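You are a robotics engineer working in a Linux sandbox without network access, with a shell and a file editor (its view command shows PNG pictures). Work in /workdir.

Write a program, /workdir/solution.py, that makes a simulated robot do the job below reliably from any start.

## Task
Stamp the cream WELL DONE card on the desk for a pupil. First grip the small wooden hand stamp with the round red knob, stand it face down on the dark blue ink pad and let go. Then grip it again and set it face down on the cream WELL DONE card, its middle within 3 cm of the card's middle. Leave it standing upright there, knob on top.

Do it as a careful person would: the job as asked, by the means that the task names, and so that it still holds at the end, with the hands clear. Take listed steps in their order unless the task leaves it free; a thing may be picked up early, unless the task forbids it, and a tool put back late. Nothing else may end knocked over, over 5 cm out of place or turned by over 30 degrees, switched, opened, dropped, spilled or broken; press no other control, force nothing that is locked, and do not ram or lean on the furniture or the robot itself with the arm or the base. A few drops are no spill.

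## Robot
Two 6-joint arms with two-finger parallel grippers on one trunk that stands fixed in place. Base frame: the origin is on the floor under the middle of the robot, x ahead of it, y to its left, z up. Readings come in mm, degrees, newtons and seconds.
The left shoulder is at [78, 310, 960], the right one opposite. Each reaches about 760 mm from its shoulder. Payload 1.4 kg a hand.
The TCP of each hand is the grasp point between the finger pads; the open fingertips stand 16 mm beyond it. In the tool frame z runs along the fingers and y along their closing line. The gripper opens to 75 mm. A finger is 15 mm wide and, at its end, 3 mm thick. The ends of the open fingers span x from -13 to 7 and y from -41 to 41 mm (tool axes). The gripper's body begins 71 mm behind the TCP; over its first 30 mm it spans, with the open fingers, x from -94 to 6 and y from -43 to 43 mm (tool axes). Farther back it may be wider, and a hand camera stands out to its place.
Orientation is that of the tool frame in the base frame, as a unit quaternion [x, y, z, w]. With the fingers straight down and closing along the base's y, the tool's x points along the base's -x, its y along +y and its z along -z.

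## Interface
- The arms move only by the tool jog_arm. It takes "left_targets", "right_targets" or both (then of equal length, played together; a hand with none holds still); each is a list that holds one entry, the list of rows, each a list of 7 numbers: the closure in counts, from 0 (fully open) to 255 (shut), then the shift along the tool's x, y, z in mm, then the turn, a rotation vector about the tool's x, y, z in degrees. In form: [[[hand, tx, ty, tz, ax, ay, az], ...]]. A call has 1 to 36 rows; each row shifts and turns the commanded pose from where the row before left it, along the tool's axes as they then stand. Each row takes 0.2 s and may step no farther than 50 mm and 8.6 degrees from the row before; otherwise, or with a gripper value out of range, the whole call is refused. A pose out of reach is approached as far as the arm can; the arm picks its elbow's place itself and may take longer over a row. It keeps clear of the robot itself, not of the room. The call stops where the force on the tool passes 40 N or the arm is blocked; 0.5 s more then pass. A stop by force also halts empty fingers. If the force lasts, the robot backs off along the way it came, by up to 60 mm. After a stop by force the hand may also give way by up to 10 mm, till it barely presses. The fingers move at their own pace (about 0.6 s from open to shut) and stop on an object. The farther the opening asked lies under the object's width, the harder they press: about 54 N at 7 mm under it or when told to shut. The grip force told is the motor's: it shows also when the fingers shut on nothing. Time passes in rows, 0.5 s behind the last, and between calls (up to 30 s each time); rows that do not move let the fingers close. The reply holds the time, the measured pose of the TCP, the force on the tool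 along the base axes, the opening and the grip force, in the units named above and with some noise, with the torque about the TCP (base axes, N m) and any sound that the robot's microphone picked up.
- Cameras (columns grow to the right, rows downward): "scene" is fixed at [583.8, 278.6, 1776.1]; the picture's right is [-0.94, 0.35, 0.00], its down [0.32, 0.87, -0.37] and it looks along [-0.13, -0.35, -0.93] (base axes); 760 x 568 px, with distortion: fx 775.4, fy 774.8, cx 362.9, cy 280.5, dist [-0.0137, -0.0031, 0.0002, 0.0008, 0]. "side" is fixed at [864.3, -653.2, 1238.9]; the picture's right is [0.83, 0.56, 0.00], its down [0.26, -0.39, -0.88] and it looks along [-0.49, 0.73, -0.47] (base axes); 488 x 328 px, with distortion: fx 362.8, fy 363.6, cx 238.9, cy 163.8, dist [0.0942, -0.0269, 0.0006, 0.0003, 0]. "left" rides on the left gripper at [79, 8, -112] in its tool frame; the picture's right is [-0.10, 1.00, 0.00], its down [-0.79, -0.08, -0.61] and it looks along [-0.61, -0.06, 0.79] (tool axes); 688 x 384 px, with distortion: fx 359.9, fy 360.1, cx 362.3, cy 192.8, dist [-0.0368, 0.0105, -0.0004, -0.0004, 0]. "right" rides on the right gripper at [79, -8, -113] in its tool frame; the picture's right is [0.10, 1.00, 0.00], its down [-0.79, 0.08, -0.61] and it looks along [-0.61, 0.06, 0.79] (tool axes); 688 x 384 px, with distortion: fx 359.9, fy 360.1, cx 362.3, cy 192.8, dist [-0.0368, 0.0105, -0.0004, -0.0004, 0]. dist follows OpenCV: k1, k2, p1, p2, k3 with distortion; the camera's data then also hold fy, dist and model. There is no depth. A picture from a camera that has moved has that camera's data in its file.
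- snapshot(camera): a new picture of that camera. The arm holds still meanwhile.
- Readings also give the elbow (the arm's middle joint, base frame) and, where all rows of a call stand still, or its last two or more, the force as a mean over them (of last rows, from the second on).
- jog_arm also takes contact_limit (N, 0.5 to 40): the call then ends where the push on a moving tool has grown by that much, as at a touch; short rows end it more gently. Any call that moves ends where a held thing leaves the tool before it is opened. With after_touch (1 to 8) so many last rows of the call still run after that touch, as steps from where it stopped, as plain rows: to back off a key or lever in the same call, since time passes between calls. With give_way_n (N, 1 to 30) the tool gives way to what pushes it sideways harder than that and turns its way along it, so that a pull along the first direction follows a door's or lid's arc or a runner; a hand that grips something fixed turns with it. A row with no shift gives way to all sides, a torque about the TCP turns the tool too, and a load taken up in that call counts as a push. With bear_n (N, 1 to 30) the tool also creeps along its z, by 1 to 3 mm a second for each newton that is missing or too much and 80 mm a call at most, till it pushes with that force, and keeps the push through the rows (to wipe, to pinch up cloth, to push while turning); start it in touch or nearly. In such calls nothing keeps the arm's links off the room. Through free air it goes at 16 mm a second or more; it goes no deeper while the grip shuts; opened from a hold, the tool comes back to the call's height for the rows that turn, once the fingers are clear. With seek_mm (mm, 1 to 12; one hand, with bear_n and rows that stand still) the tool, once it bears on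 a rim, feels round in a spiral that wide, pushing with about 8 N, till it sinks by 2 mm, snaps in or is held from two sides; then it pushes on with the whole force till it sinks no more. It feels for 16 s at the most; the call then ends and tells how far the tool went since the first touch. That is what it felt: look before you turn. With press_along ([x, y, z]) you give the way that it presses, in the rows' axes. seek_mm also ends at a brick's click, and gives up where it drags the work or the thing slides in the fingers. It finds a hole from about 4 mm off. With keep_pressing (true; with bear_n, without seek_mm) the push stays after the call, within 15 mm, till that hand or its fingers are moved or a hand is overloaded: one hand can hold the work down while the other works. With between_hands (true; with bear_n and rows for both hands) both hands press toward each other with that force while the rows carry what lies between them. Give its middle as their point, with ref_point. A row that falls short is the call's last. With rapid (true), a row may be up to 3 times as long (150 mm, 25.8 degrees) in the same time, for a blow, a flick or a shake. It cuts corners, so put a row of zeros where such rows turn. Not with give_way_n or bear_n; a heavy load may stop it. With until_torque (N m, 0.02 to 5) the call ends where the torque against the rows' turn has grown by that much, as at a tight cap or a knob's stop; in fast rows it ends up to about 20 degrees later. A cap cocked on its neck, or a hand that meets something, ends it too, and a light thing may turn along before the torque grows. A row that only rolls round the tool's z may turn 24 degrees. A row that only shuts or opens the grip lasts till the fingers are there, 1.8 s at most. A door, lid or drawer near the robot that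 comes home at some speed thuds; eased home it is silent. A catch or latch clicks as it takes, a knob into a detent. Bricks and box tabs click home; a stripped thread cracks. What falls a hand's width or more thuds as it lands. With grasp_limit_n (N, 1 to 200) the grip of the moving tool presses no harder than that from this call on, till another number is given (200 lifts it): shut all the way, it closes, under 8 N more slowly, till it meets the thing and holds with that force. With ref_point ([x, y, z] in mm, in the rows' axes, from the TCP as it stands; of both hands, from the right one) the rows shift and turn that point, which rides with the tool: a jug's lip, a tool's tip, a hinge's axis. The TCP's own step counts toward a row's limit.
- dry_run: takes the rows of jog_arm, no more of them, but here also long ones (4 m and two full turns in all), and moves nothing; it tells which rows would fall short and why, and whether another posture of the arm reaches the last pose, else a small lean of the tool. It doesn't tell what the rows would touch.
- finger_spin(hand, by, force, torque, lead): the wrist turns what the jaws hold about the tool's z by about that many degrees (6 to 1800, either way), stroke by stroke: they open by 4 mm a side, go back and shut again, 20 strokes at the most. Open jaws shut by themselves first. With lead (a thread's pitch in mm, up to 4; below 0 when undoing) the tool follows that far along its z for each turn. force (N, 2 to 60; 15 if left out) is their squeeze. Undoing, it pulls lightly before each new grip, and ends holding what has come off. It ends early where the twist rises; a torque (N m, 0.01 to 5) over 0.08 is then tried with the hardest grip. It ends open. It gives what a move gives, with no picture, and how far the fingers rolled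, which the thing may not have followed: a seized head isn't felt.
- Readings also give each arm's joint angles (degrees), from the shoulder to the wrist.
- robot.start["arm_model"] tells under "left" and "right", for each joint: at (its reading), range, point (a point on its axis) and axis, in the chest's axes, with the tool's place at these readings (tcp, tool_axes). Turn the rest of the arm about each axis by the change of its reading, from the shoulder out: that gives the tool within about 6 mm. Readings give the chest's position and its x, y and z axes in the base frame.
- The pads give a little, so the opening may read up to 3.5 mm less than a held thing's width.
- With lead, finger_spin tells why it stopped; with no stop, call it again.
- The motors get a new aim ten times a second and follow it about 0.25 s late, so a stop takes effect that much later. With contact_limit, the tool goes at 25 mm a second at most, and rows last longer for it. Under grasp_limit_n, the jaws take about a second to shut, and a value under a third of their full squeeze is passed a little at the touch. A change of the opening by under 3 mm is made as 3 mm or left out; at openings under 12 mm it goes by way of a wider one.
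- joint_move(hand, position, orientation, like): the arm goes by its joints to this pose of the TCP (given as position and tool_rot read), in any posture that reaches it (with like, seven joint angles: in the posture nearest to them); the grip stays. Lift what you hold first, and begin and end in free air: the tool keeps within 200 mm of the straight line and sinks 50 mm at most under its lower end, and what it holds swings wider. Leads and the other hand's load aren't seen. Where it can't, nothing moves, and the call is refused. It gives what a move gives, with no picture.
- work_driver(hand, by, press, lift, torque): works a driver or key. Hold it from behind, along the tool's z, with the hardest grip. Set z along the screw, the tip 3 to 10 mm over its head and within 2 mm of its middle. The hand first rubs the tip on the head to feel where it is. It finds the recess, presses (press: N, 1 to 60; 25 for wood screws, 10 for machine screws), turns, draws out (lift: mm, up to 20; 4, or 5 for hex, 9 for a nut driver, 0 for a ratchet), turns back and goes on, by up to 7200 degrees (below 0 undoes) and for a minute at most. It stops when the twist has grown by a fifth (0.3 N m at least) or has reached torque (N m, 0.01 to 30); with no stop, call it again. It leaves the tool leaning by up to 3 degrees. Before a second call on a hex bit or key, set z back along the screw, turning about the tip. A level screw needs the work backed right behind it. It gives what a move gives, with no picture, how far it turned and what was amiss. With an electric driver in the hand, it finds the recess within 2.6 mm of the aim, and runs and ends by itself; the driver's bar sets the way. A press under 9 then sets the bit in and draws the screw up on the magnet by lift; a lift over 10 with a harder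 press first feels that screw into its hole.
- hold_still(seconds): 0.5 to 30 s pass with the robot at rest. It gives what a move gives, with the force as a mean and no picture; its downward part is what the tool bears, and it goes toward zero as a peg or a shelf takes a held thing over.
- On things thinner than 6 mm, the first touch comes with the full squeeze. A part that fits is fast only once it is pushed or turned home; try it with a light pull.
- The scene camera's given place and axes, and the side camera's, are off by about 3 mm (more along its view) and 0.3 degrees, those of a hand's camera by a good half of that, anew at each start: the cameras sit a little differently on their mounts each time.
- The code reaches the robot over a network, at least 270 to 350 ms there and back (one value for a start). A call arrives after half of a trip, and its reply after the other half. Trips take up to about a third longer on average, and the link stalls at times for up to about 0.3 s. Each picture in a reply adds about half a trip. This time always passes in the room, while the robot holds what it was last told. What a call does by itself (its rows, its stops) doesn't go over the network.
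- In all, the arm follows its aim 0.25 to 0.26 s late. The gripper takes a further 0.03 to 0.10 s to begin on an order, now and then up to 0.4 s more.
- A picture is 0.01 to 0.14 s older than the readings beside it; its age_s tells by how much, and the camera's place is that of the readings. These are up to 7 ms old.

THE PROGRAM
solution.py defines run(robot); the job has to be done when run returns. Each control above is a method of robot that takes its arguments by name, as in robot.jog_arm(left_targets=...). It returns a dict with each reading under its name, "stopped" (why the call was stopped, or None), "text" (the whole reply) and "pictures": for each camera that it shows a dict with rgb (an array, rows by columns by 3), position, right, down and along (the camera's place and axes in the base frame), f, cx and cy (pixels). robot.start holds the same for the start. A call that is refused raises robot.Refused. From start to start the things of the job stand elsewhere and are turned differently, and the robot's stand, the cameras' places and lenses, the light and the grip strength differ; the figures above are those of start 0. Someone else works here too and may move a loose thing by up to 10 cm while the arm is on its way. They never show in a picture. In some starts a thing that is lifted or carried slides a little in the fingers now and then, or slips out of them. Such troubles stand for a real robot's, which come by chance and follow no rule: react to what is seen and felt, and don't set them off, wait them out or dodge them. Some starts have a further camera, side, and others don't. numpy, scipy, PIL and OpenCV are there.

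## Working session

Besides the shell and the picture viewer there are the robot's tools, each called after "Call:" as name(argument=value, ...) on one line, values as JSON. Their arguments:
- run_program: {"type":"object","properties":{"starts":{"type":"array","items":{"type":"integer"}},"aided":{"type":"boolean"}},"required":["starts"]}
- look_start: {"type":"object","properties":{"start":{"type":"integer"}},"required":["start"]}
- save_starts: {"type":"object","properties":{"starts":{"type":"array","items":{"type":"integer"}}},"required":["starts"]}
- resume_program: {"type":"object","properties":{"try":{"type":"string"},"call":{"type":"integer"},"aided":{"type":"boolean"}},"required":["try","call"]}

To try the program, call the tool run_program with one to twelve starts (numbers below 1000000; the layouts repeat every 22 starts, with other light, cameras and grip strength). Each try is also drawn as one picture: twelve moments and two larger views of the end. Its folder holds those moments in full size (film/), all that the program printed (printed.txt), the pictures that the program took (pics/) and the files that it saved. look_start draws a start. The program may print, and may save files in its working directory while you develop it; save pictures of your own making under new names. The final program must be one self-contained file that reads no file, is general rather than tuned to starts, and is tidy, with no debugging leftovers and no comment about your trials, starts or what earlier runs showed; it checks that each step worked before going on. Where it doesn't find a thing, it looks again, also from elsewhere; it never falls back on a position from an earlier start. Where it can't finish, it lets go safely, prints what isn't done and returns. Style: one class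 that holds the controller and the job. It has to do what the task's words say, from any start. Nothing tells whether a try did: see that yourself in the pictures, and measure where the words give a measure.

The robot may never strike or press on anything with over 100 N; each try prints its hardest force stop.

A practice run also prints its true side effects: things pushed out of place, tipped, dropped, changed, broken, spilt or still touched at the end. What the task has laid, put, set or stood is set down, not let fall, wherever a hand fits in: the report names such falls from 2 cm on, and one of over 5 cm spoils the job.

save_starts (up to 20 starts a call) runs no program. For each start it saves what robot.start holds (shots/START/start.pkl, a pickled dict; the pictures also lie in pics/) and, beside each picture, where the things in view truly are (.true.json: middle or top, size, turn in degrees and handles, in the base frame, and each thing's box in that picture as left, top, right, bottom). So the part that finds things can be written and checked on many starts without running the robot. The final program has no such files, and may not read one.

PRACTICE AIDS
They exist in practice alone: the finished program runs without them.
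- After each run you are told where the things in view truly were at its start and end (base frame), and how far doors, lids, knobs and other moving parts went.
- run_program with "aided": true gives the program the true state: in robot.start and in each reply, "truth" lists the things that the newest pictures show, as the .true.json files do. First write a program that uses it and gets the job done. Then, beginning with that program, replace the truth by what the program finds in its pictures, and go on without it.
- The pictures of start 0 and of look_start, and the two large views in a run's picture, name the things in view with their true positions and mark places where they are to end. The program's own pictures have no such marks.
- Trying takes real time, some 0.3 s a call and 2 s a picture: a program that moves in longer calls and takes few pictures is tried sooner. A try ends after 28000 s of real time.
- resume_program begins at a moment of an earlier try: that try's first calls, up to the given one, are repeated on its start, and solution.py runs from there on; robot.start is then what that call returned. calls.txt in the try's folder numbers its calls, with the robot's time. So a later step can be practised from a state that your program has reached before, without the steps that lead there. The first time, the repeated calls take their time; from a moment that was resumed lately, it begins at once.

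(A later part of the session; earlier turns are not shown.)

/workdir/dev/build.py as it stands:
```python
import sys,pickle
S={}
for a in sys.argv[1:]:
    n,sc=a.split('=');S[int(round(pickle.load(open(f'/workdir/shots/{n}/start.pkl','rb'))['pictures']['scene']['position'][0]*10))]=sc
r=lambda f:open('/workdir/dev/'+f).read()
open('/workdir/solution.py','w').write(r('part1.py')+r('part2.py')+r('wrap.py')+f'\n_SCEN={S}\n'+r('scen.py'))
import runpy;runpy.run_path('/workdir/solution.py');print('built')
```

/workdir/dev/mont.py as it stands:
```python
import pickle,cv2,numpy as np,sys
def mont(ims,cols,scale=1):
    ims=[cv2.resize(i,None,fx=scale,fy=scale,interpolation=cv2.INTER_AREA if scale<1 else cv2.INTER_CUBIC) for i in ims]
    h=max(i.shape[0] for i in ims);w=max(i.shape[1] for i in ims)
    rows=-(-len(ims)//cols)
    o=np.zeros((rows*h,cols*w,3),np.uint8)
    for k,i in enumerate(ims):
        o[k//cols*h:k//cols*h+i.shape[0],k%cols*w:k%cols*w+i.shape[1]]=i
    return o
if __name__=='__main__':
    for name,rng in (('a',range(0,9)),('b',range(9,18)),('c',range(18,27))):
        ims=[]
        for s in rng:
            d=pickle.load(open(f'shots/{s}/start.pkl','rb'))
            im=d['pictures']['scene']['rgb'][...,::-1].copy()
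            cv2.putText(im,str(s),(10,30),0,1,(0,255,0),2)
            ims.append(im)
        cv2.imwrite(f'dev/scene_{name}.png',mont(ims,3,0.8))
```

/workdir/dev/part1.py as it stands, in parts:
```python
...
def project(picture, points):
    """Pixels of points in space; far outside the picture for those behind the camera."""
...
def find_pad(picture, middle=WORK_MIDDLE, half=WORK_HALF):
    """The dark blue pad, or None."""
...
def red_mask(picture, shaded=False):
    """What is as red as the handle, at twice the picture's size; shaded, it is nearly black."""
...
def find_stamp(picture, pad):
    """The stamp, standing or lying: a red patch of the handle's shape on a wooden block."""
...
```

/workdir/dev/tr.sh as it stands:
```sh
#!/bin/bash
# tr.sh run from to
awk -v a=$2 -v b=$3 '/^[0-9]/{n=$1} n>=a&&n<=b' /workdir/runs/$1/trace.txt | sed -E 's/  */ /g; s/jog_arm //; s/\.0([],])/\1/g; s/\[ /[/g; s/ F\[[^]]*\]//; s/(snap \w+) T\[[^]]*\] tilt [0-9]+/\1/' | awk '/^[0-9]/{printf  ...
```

Call:
run_program(starts=[20], aided=true)

```text
start 20: the program ran to its end; ended at 160 s after 86 calls; force stops 0; side effects: none; picture: runs/012_start20/film.png
truly, at the start (base frame, mm): marking stamp middle [485.0, 215.0, 782.0], turned 178.0 degrees; ink pad middle [589.0, -27.0, 756.0], turned -114.0 degrees; award card middle [405.0, -11.0, 751.0], turned 122.0 degrees; specimen slide middle [365.0, 540.0, 751.0], turned -87.0 degrees; specimen slide middle [415.0, 540.0, 751.0], turned -86.0 degrees; specimen slide middle [465.0, 540.0, 751.0], turned -87.0 degrees; rechargeable battery middle [485.0, 390.0, 757.0], turned -2.0 degrees; recipe card in a pouch middle [380.0, 710.0, 751.0], turned -90.0 degrees; rechargeable battery middle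 [485.0, 358.0, 757.0], turned -5.0 degrees; rechargeable battery middle [485.0, 326.0, 757.0], turned -3.0 degrees; teaching clock minute hand middle [466.0, -380.0, 899.0], turned to -0.0 degrees (shut 0.0, open 360.0); rechargeable battery middle [485.0, 294.0, 757.0], turned -2.0 degrees; teaching clock hour hand middle [472.0, -380.0, 887.0], turned to 0.0 degrees (shut 0.0, open 360.0); microscope lamp switch middle [580.0, 485.0, 784.0], turned to 0.0 degrees (shut 0.0, open 24.0); recipe card in a pouch middle [485.0, 710.0, 751.0], turned -90.0 degrees; teaching clock middle [485.0, -380.0, 857.0], turned -90.0 degrees
truly, at the end (base frame, mm): marking stamp middle [405.0, -8.0, 783.0], turned -117.0 degrees; ink pad middle [590.0, -27.0, 756.0], turned -114.0 degrees; award card middle [409.0, -8.0, 751.0], turned 122.0 degrees; teaching clock minute hand middle [466.0, -380.0, 899.0], turned to -0.0 degrees (shut 0.0, open 360.0); teaching clock hour hand middle [472.0, -380.0, 887.0], turned to 0.0 degrees (shut 0.0, open 360.0); teaching clock middle [485.0, -380.0, 857.0], turned -90.0 degrees; rechargeable battery middle [485.0, 326.0, 757.0], turned -3.0 degrees; rechargeable battery middle [485.0, 358.0, 757.0], turned -5.0 degrees; rechargeable battery middle [485.0, 294.0, 757.0], turned -2.0 degrees; rechargeable battery middle [485.0, 390.0, 757.0], turned -2.0 degrees; specimen slide middle [365.0, 540.0, 751.0], turned -87.0 degrees; specimen slide middle [415.0, 540.0, 751.0], turned -86.0 degrees; specimen slide middle [465.0, 540.0, 751.0], turned -87.0 degrees; second charger spring contact middle [609.0, 307.0, 772.0], slid to -0.0 (shut 0.0, open 5.0); first charger spring contact middle [609.0, 353.0, 772.0], slid to -0.0 (shut 0.0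, open 5.0); microscope lamp switch middle [580.0, 485.0, 784.0], turned to 0.0 degrees (shut 0.0, open 24.0)
truly, parts that move: teaching clock minute hand turns from 0 (shut) to 360 (open) degrees: -0 at the start, -0 to -0 on the way, -0 at the end; teaching clock hour hand turns from 0 (shut) to 360 (open) degrees: 0 at the start, 0 to 0 on the way, 0 at the end; microscope lamp switch turns from 0 (shut) to 24 (open) degrees: 0 at the start, 0 to 0 on the way, 0 at the end; first charger spring contact slides from 0 (shut) to 5 (open) mm: -0 at the start, -0 to -0 on the way, -0 at the end; microscope stage slides from 0 (shut) to 10 (open) mm: -0 at the start, -0 to -0 on the way, -0 at the end; second charger spring contact slides from 0 (shut) to 5 (open) mm: -0 at the start, -0 to -0 on the way, -0 at the end; rock drawer slides from 0 (shut) to 336 (open) mm: 0 at the start, 0 to 0 on the way, 0 at the end; globe ball turns from 0 (shut) to 360 (open) degrees: 0 at the start, 0 to 0 on the way, 0 at the end
Done: the stamp was inked and stands upright on the card.
```

```bash
cd /workdir && python3 dev/rep.py 012
```

```text
012_start20 160s 87 11:STAMP+64 | 32:gripR g24 t95 | 40:rel hi37 dz5 t13>0 pad115 | 50:gripR g23 t1 | 59:rel hi33 dz0 t1>0 pad2 | 70:gripR g23 t1 | 83:rel hi34 dz1 t1>0 ard4 END 4 0 'Done: the stamp was inked and stands upright on the card.\n'
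```

```bash
cd /workdir && dev/tr.sh 012_start20 15 42 | cut -c1-210
```

```text
15 snap scene survey [481. 132.8 765.7] 94.68 -91.78 [588. -28. 762.] [404. -12. 752.]
16 snap scene
17 snap scene plan lying right 8 0 0 42 180 45 [484. -100. 750.]
18 right 26r t42.5 p[478.1, 43.1, 828.4] gap 59.0 0.0 T[483, 154, 764] tilt 95 
19 snap right sight 0.91 seen [484.4 152.1 767.7] [-1. -57.1] [-40.4 -2.5 118.2]
20 right 10r t46.1 p[483.2, 113.4, 785.3] gap 59.0 0.1 T[483, 154, 764] tilt 95  track [0.1 0.6 -0.2]
21 snap right sight 0.88 seen [477.5 160.4 768.9] [-1. -57.] [-23.9 7. 43.4]
22 right 7r t49.1 p[480.3, 153.1, 776.3] gap 59.0 0.0 T[483, 154, 764] tilt 95  track [3. -0.4 2.8]
23 snap right sight 0.86 seen [477.5 162.5 768.8] [1.1 -57. ] [-1.8 3.2 11.8]
24 right 2r t51.3 p[480.2, 153.5, 777.5] gap 59.0 0.3 T[483, 154, 764] tilt 95  track [3.1 0.3 1.2]
25 snap right sight 0.91 seen [477.6 165.2 769.6] [0.6 -57.3] [-3.3 3.1 13.6]
26 right 4r t53.9 p[469.7, 135.5, 777.8] gap 59.0 0.1 T[483, 154, 764] tilt 95  track [-7. 0.3 -5.9]
27 right 5r t55.7 p[480.1, 158.2, 777] gap 59.0 0.1 T[483, 154, 764] tilt 95  track [2.7 -0.1 2.7]
28 snap right sight 0.91 seen [477.1 158.6 770.7] [-0. -57.3] [4. 3.1 4.9]
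29 right 5r t58.4 p[474.2, 126.6, 782.5] gap 59.0 0.0 T[483, 154, 764] tilt 95  track [-2. -2. -2.2]
30 right 5r t60.3 p[479.4, 154.1, 778.9] gap 59.0 0.1 T[483, 154, 764] tilt 95  track [2.5 2.4 3.6]
31 snap right sight 0.90 seen [477.2 158.7 770. ] [0.7 -57.2] [2.7 2.4 9.6]
32 right 2r t62.8 p[479.5, 154.2, 777.8] gap 23.8 54.1 T[484, 154, 765] tilt 95 
33 right 3r t64.2 p[479.9, 151.6, 806.6] gap 23.8 54.0 T[482, 153, 792] tilt 95  track [-0.9 -2.7 -4.3]
34 snap right sight 0.87 inhand [1.5 1.3 8.5] [0.4 -57.2]
35 right 25r t70.9 p[489.8, -72.7, 844.8] gap 23.8 54.0 T[495, -88, 819] tilt 13  track [-2.5 1.4 -0.1]
36 snap right sight 0.87 inhand [1.2 0.9 8.2] [3.5 0.2]
37 right 11r t74.6 p[491.8, -75.6, 810.7] gap 23.8 54.4 T[498, -91, 786] tilt 13  track [-0.5 -1. 1.8] down 1.81 -2.19
38 right 3r t76.1 p[491.9, -75.5, 810.4] gap 23.8 54.0 T[498, -91, 786] tilt 12  track [0.1 0.1 3.7] down 5.51 -2.49
39 right 1r t77.1 p[491.7, -74.5, 811.6] gap 23.8 54.0 T[498, -91, 787] tilt 13 
40 right 2r t78.7 p[493.1, -72.4, 814.2] gap 58.8 0.1 T[492, -89, 782] tilt 0 
41 right 7r t81.0 p[485.5, -65.5, 899.3] gap 58.8 0.0 T[492, -89, 782] tilt 0  track [0.1 -2.6 -4.1]
42 right 32r t88.2 p[286, -330.4, 994] gap 58.8 0.0 T[492, -89, 782] tilt 0 
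```

Call:
run_program(starts=[14,16,18,21], aided=true)

```text
start 14: the program ran to its end; ended at 141 s after 55 calls; force stops 0; side effects: teacher stamp tipped; picture: runs/013_start14/film.png
truly, at the start (base frame, mm): marking stamp middle [515.0, 167.0, 782.0], turned -118.0 degrees; ink pad middle [500.0, -72.0, 756.0], turned 25.0 degrees; award card middle [633.0, -2.0, 751.0], turned -2.0 degrees; specimen slide middle [415.0, 540.0, 751.0], turned -87.0 degrees; specimen slide middle [465.0, 540.0, 751.0], turned -86.0 degrees; specimen slide middle [515.0, 540.0, 751.0], turned -87.0 degrees; teaching clock minute hand middle [516.0, -380.0, 899.0], turned to -0.0 degrees (shut 0.0, open 360.0); teaching clock hour hand middle [522.0, -380.0, 887.0], turned to 0.0 degrees (shut 0.0, open 360.0); rechargeable battery middle [535.0, 390.0, 757.0], turned -2.0 degrees; recipe card in a pouch middle [430.0, 710.0, 751.0], turned -90.0 degrees; rechargeable battery middle [535.0, 358.0, 757.0], turned -5.0 degrees; teaching clock middle [535.0, -380.0, 857.0], turned -90.0 degrees; rechargeable battery middle [535.0, 326.0, 757.0], turned -3.0 degrees; rechargeable battery middle [535.0, 294.0, 757.0], turned -2.0 degrees; rock drawer middle [549.0, -80.0, 645.0], slid to 0.0 (shut 0.0, open 336.0); microscope lamp switch middle [630.0, 485.0, 784.0], turned to 0.0 degrees (shut 0.0, open 24.0)
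truly, at the end (base frame, mm): marking stamp middle [569.0, 138.0, 764.0], turned -118.0 degrees; ink pad middle [500.0, -72.0, 756.0], turned 25.0 degrees; award card middle [633.0, -2.0, 751.0], turned -2.0 degrees; teaching clock minute hand middle [516.0, -380.0, 899.0], turned to -0.0 degrees (shut 0.0, open 360.0); teaching clock hour hand middle [522.0, -380.0, 887.0], turned to 0.0 degrees (shut 0.0, open 360.0); teaching clock middle [535.0, -380.0, 857.0], turned -90.0 degrees; rechargeable battery middle [535.0, 326.0, 757.0], turned -3.0 degrees; rechargeable battery middle [535.0, 294.0, 757.0], turned -2.0 degrees; rechargeable battery middle [535.0, 358.0, 757.0], turned -5.0 degrees; rechargeable battery middle [535.0, 390.0, 757.0], turned -2.0 degrees; second charger spring contact middle [659.0, 307.0, 772.0], slid to -0.0 (shut 0.0, open 5.0); first charger spring contact middle [659.0, 353.0, 772.0], slid to -0.0 (shut 0.0, open 5.0)
truly, parts that move: teaching clock minute hand turns from 0 (shut) to 360 (open) degrees: -0 at the start, -0 to -0 on the way, -0 at the end; teaching clock hour hand turns from 0 (shut) to 360 (open) degrees: 0 at the start, 0 to 0 on the way, 0 at the end; rock drawer slides from 0 (shut) to 336 (open) mm: 0 at the start, 0 to 0 on the way, 0 at the end; microscope lamp switch turns from 0 (shut) to 24 (open) degrees: 0 at the start, 0 to 0 on the way, 0 at the end; first charger spring contact slides from 0 (shut) to 5 (open) mm: -0 at the start, -0 to -0 on the way, -0 at the end; second charger spring contact slides from 0 (shut) to 5 (open) mm: -0 at the start, -0 to -0 on the way, -0 at the end; microscope stage slides from 0 (shut) to 10 (open) mm: -0 at the start, -0 to -0 on the way, -0 at the end
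Not done: inking the stamp and standing it on the card, because the stamp would not come to stand on the pad.

start 16: the program ran to its end; ended at 94 s after 55 calls; force stops 0; side effects: none; picture: runs/013_start16/film.png
truly, at the start (base frame, mm): marking stamp middle [652.0, -51.0, 782.0], turned 80.0 degrees; ink pad middle [638.0, -287.0, 756.0], turned 164.0 degrees; award card middle [435.0, -84.0, 751.0], turned 54.0 degrees; specimen slide middle [415.0, 440.0, 751.0], turned -87.0 degrees; specimen slide middle [465.0, 440.0, 751.0], turned -86.0 degrees; specimen slide middle [515.0, 440.0, 751.0], turned -87.0 degrees; recipe card in a pouch middle [430.0, 610.0, 751.0], turned -90.0 degrees; teaching clock minute hand middle [516.0, -480.0, 899.0], turned to -0.0 degrees (shut 0.0, open 360.0); rechargeable battery middle [535.0, 290.0, 757.0], turned -2.0 degrees; teaching clock hour hand middle [522.0, -480.0, 887.0], turned to 0.0 degrees (shut 0.0, open 360.0); rechargeable battery middle [535.0, 258.0, 757.0], turned -5.0 degrees; rechargeable battery middle [535.0, 226.0, 757.0], turned -3.0 degrees; teaching clock middle [535.0, -480.0, 857.0], turned -90.0 degrees; recipe card in a pouch middle [535.0, 610.0, 751.0], turned -90.0 degrees; microscope lamp switch middle [630.0, 385.0, 784.0], turned to 0.0 degrees (shut 0.0, open 24.0); rechargeable battery middle [535.0, 194.0, 757.0], turned -2.0 degrees
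truly, at the end (base frame, mm): marking stamp middle [442.0, -81.0, 783.0], turned 87.0 degrees; ink pad middle [641.0, -287.0, 756.0], turned 164.0 degrees; award card middle [445.0, -77.0, 751.0], turned 54.0 degrees; teaching clock minute hand middle [516.0, -480.0, 899.0], turned to -0.0 degrees (shut 0.0, open 360.0); specimen slide middle [415.0, 440.0, 751.0], turned -87.0 degrees; teaching clock hour hand middle [522.0, -480.0, 887.0], turned to 0.0 degrees (shut 0.0, open 360.0); specimen slide middle [465.0, 440.0, 751.0], turned -86.0 degrees; teaching clock middle [535.0, -480.0, 857.0], turned -90.0 degrees; rechargeable battery middle [535.0, 290.0, 757.0], turned -2.0 degrees; specimen slide middle [515.0, 440.0, 751.0], turned -87.0 degrees; rechargeable battery middle [535.0, 258.0, 757.0], turned -5.0 degrees; rechargeable battery middle [535.0, 226.0, 757.0], turned -3.0 degrees; rechargeable battery middle [535.0, 194.0, 757.0], turned -2.0 degrees; recipe card in a pouch middle [430.0, 610.0, 751.0], turned -90.0 degrees; microscope lamp switch middle [630.0, 385.0, 784.0], turned to 0.0 degrees (shut 0.0, open 24.0); first charger spring contact middle [659.0, 253.0, 772.0], slid to -0.0 (shut 0.0, open 5.0)
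truly, parts that move: teaching clock minute hand turns from 0 (shut) to 360 (open) degrees: -0 at the start, -0 to -0 on the way, -0 at the end; teaching clock hour hand turns from 0 (shut) to 360 (open) degrees: 0 at the start, 0 to 0 on the way, 0 at the end; microscope lamp switch turns from 0 (shut) to 24 (open) degrees: 0 at the start, 0 to 0 on the way, 0 at the end; first charger spring contact slides from 0 (shut) to 5 (open) mm: -0 at the start, -0 to -0 on the way, -0 at the end; rock drawer slides from 0 (shut) to 336 (open) mm: 0 at the start, 0 to 0 on the way, 0 at the end; second charger spring contact slides from 0 (shut) to 5 (open) mm: -0 at the start, -0 to -0 on the way, -0 at the end; globe ball turns from 0 (shut) to 360 (open) degrees: 0 at the start, 0 to 0 on the way, 0 at the end
Done: the stamp was inked and stands upright on the card.

start 18: the program ran to its end; ended at 97 s after 47 calls; force stops 0; side effects: none; picture: runs/013_start18/film.png
truly, at the start (base frame, mm): marking stamp middle [466.0, -7.0, 782.0], turned -160.0 degrees; ink pad middle [620.0, -254.0, 756.0], turned -92.0 degrees; award card middle [601.0, 46.0, 751.0], turned 123.0 degrees; rechargeable battery middle [535.0, 194.0, 757.0], turned -2.0 degrees; rechargeable battery middle [535.0, 226.0, 757.0], turned -3.0 degrees; rechargeable battery middle [535.0, 258.0, 757.0], turned -5.0 degrees; rechargeable battery middle [535.0, 290.0, 757.0], turned -2.0 degrees; specimen slide middle [415.0, 440.0, 751.0], turned -87.0 degrees; second charger spring contact middle [659.0, 207.0, 772.0], slid to -0.0 (shut 0.0, open 5.0); teaching clock minute hand middle [516.0, -480.0, 899.0], turned to -0.0 degrees (shut 0.0, open 360.0); rock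 drawer middle [549.0, -180.0, 645.0], slid to 0.0 (shut 0.0, open 336.0); specimen slide middle [465.0, 440.0, 751.0], turned -86.0 degrees; teaching clock hour hand middle [522.0, -480.0, 887.0], turned to 0.0 degrees (shut 0.0, open 360.0); first charger spring contact middle [659.0, 253.0, 772.0], slid to -0.0 (shut 0.0, open 5.0); specimen slide middle [515.0, 440.0, 751.0], turned -87.0 degrees; teaching clock middle [535.0, -480.0, 857.0], turned -90.0 degrees
truly, at the end (base frame, mm): marking stamp middle [602.0, 45.0, 783.0], turned -164.0 degrees; ink pad middle [620.0, -255.0, 756.0], turned -91.0 degrees; award card middle [604.0, 48.0, 751.0], turned 123.0 degrees; teaching clock minute hand middle [516.0, -480.0, 899.0], turned to -0.0 degrees (shut 0.0, open 360.0); specimen slide middle [415.0, 440.0, 751.0], turned -87.0 degrees; teaching clock hour hand middle [522.0, -480.0, 887.0], turned to 0.0 degrees (shut 0.0, open 360.0); specimen slide middle [465.0, 440.0, 751.0], turned -86.0 degrees; teaching clock middle [535.0, -480.0, 857.0], turned -90.0 degrees; rechargeable battery middle [535.0, 290.0, 757.0], turned -2.0 degrees; rechargeable battery middle [535.0, 258.0, 757.0], turned -5.0 degrees; specimen slide middle [515.0, 440.0, 751.0], turned -87.0 degrees; rechargeable battery middle [535.0, 226.0, 757.0], turned -3.0 degrees; rechargeable battery middle [535.0, 194.0, 757.0], turned -2.0 degrees; first charger spring contact middle [659.0, 253.0, 772.0], slid to -0.0 (shut 0.0, open 5.0); recipe card in a pouch middle [535.0, 610.0, 751.0], turned -90.0 degrees
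truly, parts that move: second charger spring contact slides from 0 (shut) to 5 (open) mm: -0 at the start, -0 to -0 on the way, -0 at the end; teaching clock minute hand turns from 0 (shut) to 360 (open) degrees: -0 at the start, -0 to -0 on the way, -0 at the end; rock drawer slides from 0 (shut) to 336 (open) mm: 0 at the start, 0 to 0 on the way, 0 at the end; teaching clock hour hand turns from 0 (shut) to 360 (open) degrees: 0 at the start, 0 to 0 on the way, 0 at the end; first charger spring contact slides from 0 (shut) to 5 (open) mm: -0 at the start, -0 to -0 on the way, -0 at the end; microscope lamp switch turns from 0 (shut) to 24 (open) degrees: 0 at the start, 0 to 0 on the way, 0 at the end; globe ball turns from 0 (shut) to 360 (open) degrees: 0 at the start, 0 to 0 on the way, 0 at the end
Done: the stamp was inked and stands upright on the card.

start 21: the program ran to its end; ended at 135 s after 77 calls; force stops 0; side effects: none; picture: runs/013_start21/film.png
truly, at the start (base frame, mm): marking stamp middle [545.0, 220.0, 782.0], turned 27.0 degrees; ink pad middle [469.0, -144.0, 756.0], turned -63.0 degrees; award card middle [452.0, 0.0, 751.0], turned -153.0 degrees; specimen slide middle [365.0, 540.0, 751.0], turned -87.0 degrees; teaching clock minute hand middle [466.0, -380.0, 899.0], turned to -0.0 degrees (shut 0.0, open 360.0); specimen slide middle [415.0, 540.0, 751.0], turned -86.0 degrees; teaching clock hour hand middle [472.0, -380.0, 887.0], turned to 0.0 degrees (shut 0.0, open 360.0); specimen slide middle [465.0, 540.0, 751.0], turned -87.0 degrees; teaching clock middle [485.0, -380.0, 857.0], turned -90.0 degrees; rechargeable battery middle [485.0, 390.0, 757.0], turned -2.0 degrees; rechargeable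 battery middle [485.0, 358.0, 757.0], turned -5.0 degrees; rechargeable battery middle [485.0, 326.0, 757.0], turned -3.0 degrees; recipe card in a pouch middle [380.0, 710.0, 751.0], turned -90.0 degrees; rock drawer middle [499.0, -80.0, 645.0], slid to 0.0 (shut 0.0, open 336.0); rechargeable battery middle [485.0, 294.0, 757.0], turned -2.0 degrees; microscope lamp switch middle [580.0, 485.0, 784.0], turned to 0.0 degrees (shut 0.0, open 24.0)
truly, at the end (base frame, mm): marking stamp middle [454.0, 0.0, 783.0], turned 3.0 degrees; ink pad middle [471.0, -144.0, 756.0], turned -63.0 degrees; award card middle [454.0, 2.0, 751.0], turned -153.0 degrees; rechargeable battery middle [485.0, 326.0, 757.0], turned -3.0 degrees; rechargeable battery middle [485.0, 358.0, 757.0], turned -5.0 degrees; rechargeable battery middle [485.0, 294.0, 757.0], turned -2.0 degrees; rechargeable battery middle [485.0, 390.0, 757.0], turned -2.0 degrees; teaching clock minute hand middle [466.0, -380.0, 899.0], turned to -0.0 degrees (shut 0.0, open 360.0); teaching clock hour hand middle [472.0, -380.0, 887.0], turned to 0.0 degrees (shut 0.0, open 360.0); first charger spring contact middle [609.0, 353.0, 772.0], slid to -0.0 (shut 0.0, open 5.0); microscope lamp switch middle [580.0, 485.0, 784.0], turned to 0.0 degrees (shut 0.0, open 24.0); second charger spring contact middle [609.0, 307.0, 772.0], slid to -0.0 (shut 0.0, open 5.0); teaching clock middle [485.0, -380.0, 857.0], turned -90.0 degrees; microscope stage middle [639.0, 530.0, 824.0], slid to -0.0 (shut 0.0, open 10.0); battery charger middle [655.0, 330.0, 764.0], turned -90.0 degrees
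truly, parts that move: teaching clock minute hand turns from 0 (shut) to 360 (open) degrees: -0 at the start, -0 to -0 on the way, -0 at the end; teaching clock hour hand turns from 0 (shut) to 360 (open) degrees: 0 at the start, 0 to 0 on the way, 0 at the end; rock drawer slides from 0 (shut) to 336 (open) mm: 0 at the start, 0 to 0 on the way, 0 at the end; microscope lamp switch turns from 0 (shut) to 24 (open) degrees: 0 at the start, 0 to 0 on the way, 0 at the end; first charger spring contact slides from 0 (shut) to 5 (open) mm: -0 at the start, -0 to -0 on the way, -0 at the end; second charger spring contact slides from 0 (shut) to 5 (open) mm: -0 at the start, -0 to -0 on the way, -0 at the end; microscope stage slides from 0 (shut) to 10 (open) mm: -0 at the start, -0 to -0 on the way, -0 at the end; globe ball turns from 0 (shut) to 360 (open) degrees: 0 at the start, 0 to 0 on the way, 0 at the end
Done: the stamp was inked and stands upright on the card.
```

```bash
cd /workdir && python3 dev/rep.py 013
```

```text
013_start14 141s 56 13:gripL g12 t0 | 16:rel hi0 dz0 t95>95 ard154 END 154 95 'inking the stamp and standing it on the card, because the stamp would not come to stand on the pad.\n'
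013_start16 94s 56 12:gripR g23 t0 | 26:rel hi36 dz0 t1>0 pad8 | 39:gripR g23 t0 | 49:CARD+9 | 52:rel hi32 dz1 t1>0 ard5 END 5 0 'Done: the stamp was inked and stands upright on the card.\n'
013_start18 96s 48 14:gripR g23 t0 | 24:rel hi31 dz0 t1>0 pad3 | 35:gripR g23 t2 | 44:rel hi29 dz1 t2>0 ard4 END 4 0 'Done: the stamp was inked and stands upright on the card.\n'
013_start21 135s 78 10:gripL g23 t1 | 17:rel hi31 dz0 t0>0 pad25 | 30:gripR g22 t1 | 40:rel hi31 dz0 t1>0 pad1 | 54:gripR g23 t0 | 67:rel hi33 dz0 t0>0 ard2 END 2 0 'Done: the stamp was inked and stands upright on the card.\n'
```

```bash
cd /workdir && dev/tr.sh 013_start14 18 28 | cut -c1-210; dev/tr.sh 013_start18 0 23 | grep -E "FAKE|slab|NOT|seen None" | cut -c1-170; ls runs/013_start14/pics | grep png | tr '\n' ' '
```

```text
18 left 16r t38.7 p[285.9, 332.2, 999.8] gap 58.7 0.0 T[569, 138, 764] tilt 95 
19 snap scene survey [569.8 143.2 801.4] 0.00 0.00 [498. -68. 762.] [630. 4. 752.] plan left 35 20 [498. -68. 762.]
20 left 17r t44.6 p[493.8, 164.3, 850] gap 58.7 0.1 T[569, 138, 764] tilt 95 
21 snap left sight 0.57 seen None None None
22 left 17r t49.7 p[283, 329.7, 994.9] gap 58.7 0.0 T[569, 138, 764] tilt 95 
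23 snap scene survey [569.9 143.2 801.4] 0.00 0.00 [498. -68. 762.] [630. 4. 752.] plan left 35 20 [498. -68. 762.]
24 left 17r t55.5 p[491.8, 165.1, 847.9] gap 58.7 0.0 T[569, 138, 764] tilt 95 
25 snap left sight 0.52 seen None None None
26 left 17r t60.9 p[283.4, 329.6, 996.1] gap 58.7 0.1 T[569, 138, 764] tilt 95 
27 snap scene survey [569.8 143.2 801.4] 0.00 0.00 [498. -68. 762.] [630. 4. 752.] plan left 35 20 [498. -68. 762.]
28 left 17r t66.7 p[491.4, 164.2, 848.3] gap 58.7 0.0 T[569, 138, 764] tilt 95 
3 snap scene survey [470.1 -7.1 801.4] 0.00 0.00 [624. -254. 762.] [606. 46. 752.] FAKE stamp [-0.2 -80. 0. ] plan right 35 20 [624. -254. 762.]
5 snap right seen None None None
7 snap scene survey [470.1 -7. 801.4] 0.00 0.00 [624. -254. 762.] [606. 46. 752.] FAKE pad [-44.9 66.2 0. ] plan right 35 20 [579.1 -187.8 762. ]
17 snap scene slab [625.1 -253.8 762. ]
20 snap scene slab None
000_left.png 000_right.png 000_scene.png 000_side.png 004_scene.png 007_left.png 009_left.png 012_left.png 014_left.png 025_scene.png 028_left.png 031_scene.png 034_left.png 037_scene.png 040_left.png 043_scene.png 046_left.png 049_scene.png 052_left.png 055_scene.png 058_left.png 060_scene.png 062_left.png 065_scene.png 067_left.png 070_scene.png 072_left.png 
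```

```bash
cd /workdir/dev && cat > c2.py <<'E'
import pickle,sys
DBG=[]
exec(open('/workdir/dev/part1.py').read())
from mont import mont
np.set_printoptions(suppress=True,precision=0)
ims=[]
for a in sys.argv[1:]:
    run,i=a.split(':');log=pickle.load(open(f'/workdir/runs/{run}/log.pkl','rb'));n,kw,r=log[int(i)];c=r['pictures'][kw['camera']]
    T={x['name']:x for e in log[:int(i)+1] for x in e[2].get('truth') or []}
    p=project(c,np.array(T['marking stamp']['centre']));W=70 if kw['camera'] in('scene','side') else 210
    DBG.clear()
    if W==70:
        s=find_stamp(c,find_pad(c));print(a,[(round(e[1],2),round(e[2],2),e[3],round(e[5])) for e in DBG if e[0]=='stamp'])
    im=cv2.getRectSubPix(c['rgb'],(W,W),tuple(map(float,p.round())));m=cv2.getRectSubPix(red_mask(c,W>70)*255,(2*W,2*W),tuple(map(float,2*p.round())))
    ims+=[cv2.resize(im[...,::-1],(280,280),interpolation=cv2.INTER_NEAREST),cv2.resize(cv2.cvtColor(m,cv2.COLOR_GRAY2BGR),(280,280))]
cv2.imwrite('m.png',mont(ims,4,1))
E
python3 c2.py 013_start14:19 013_start14:21 | sed 's/np.float64//g'
```

```text
013_start14:19 [((0.34), (0.95), 2, 0), ((0.73), (0.95), 4, 84), ((0.74), (1.0), 4, 76), ((0.8), (0.89), 2, 0), ((0.53), (1.0), 4, 97), ((0.82), (1.0), 4, 124)]
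```

View /workdir/dev/m.png

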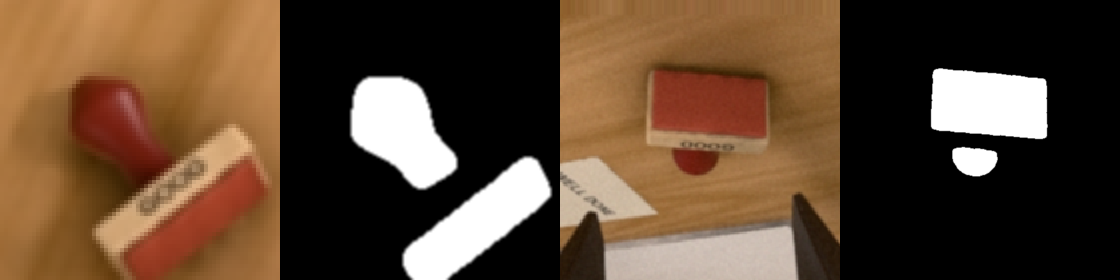

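```bash
cd /workdir && python3 dev/build.py
```

```text
built
```

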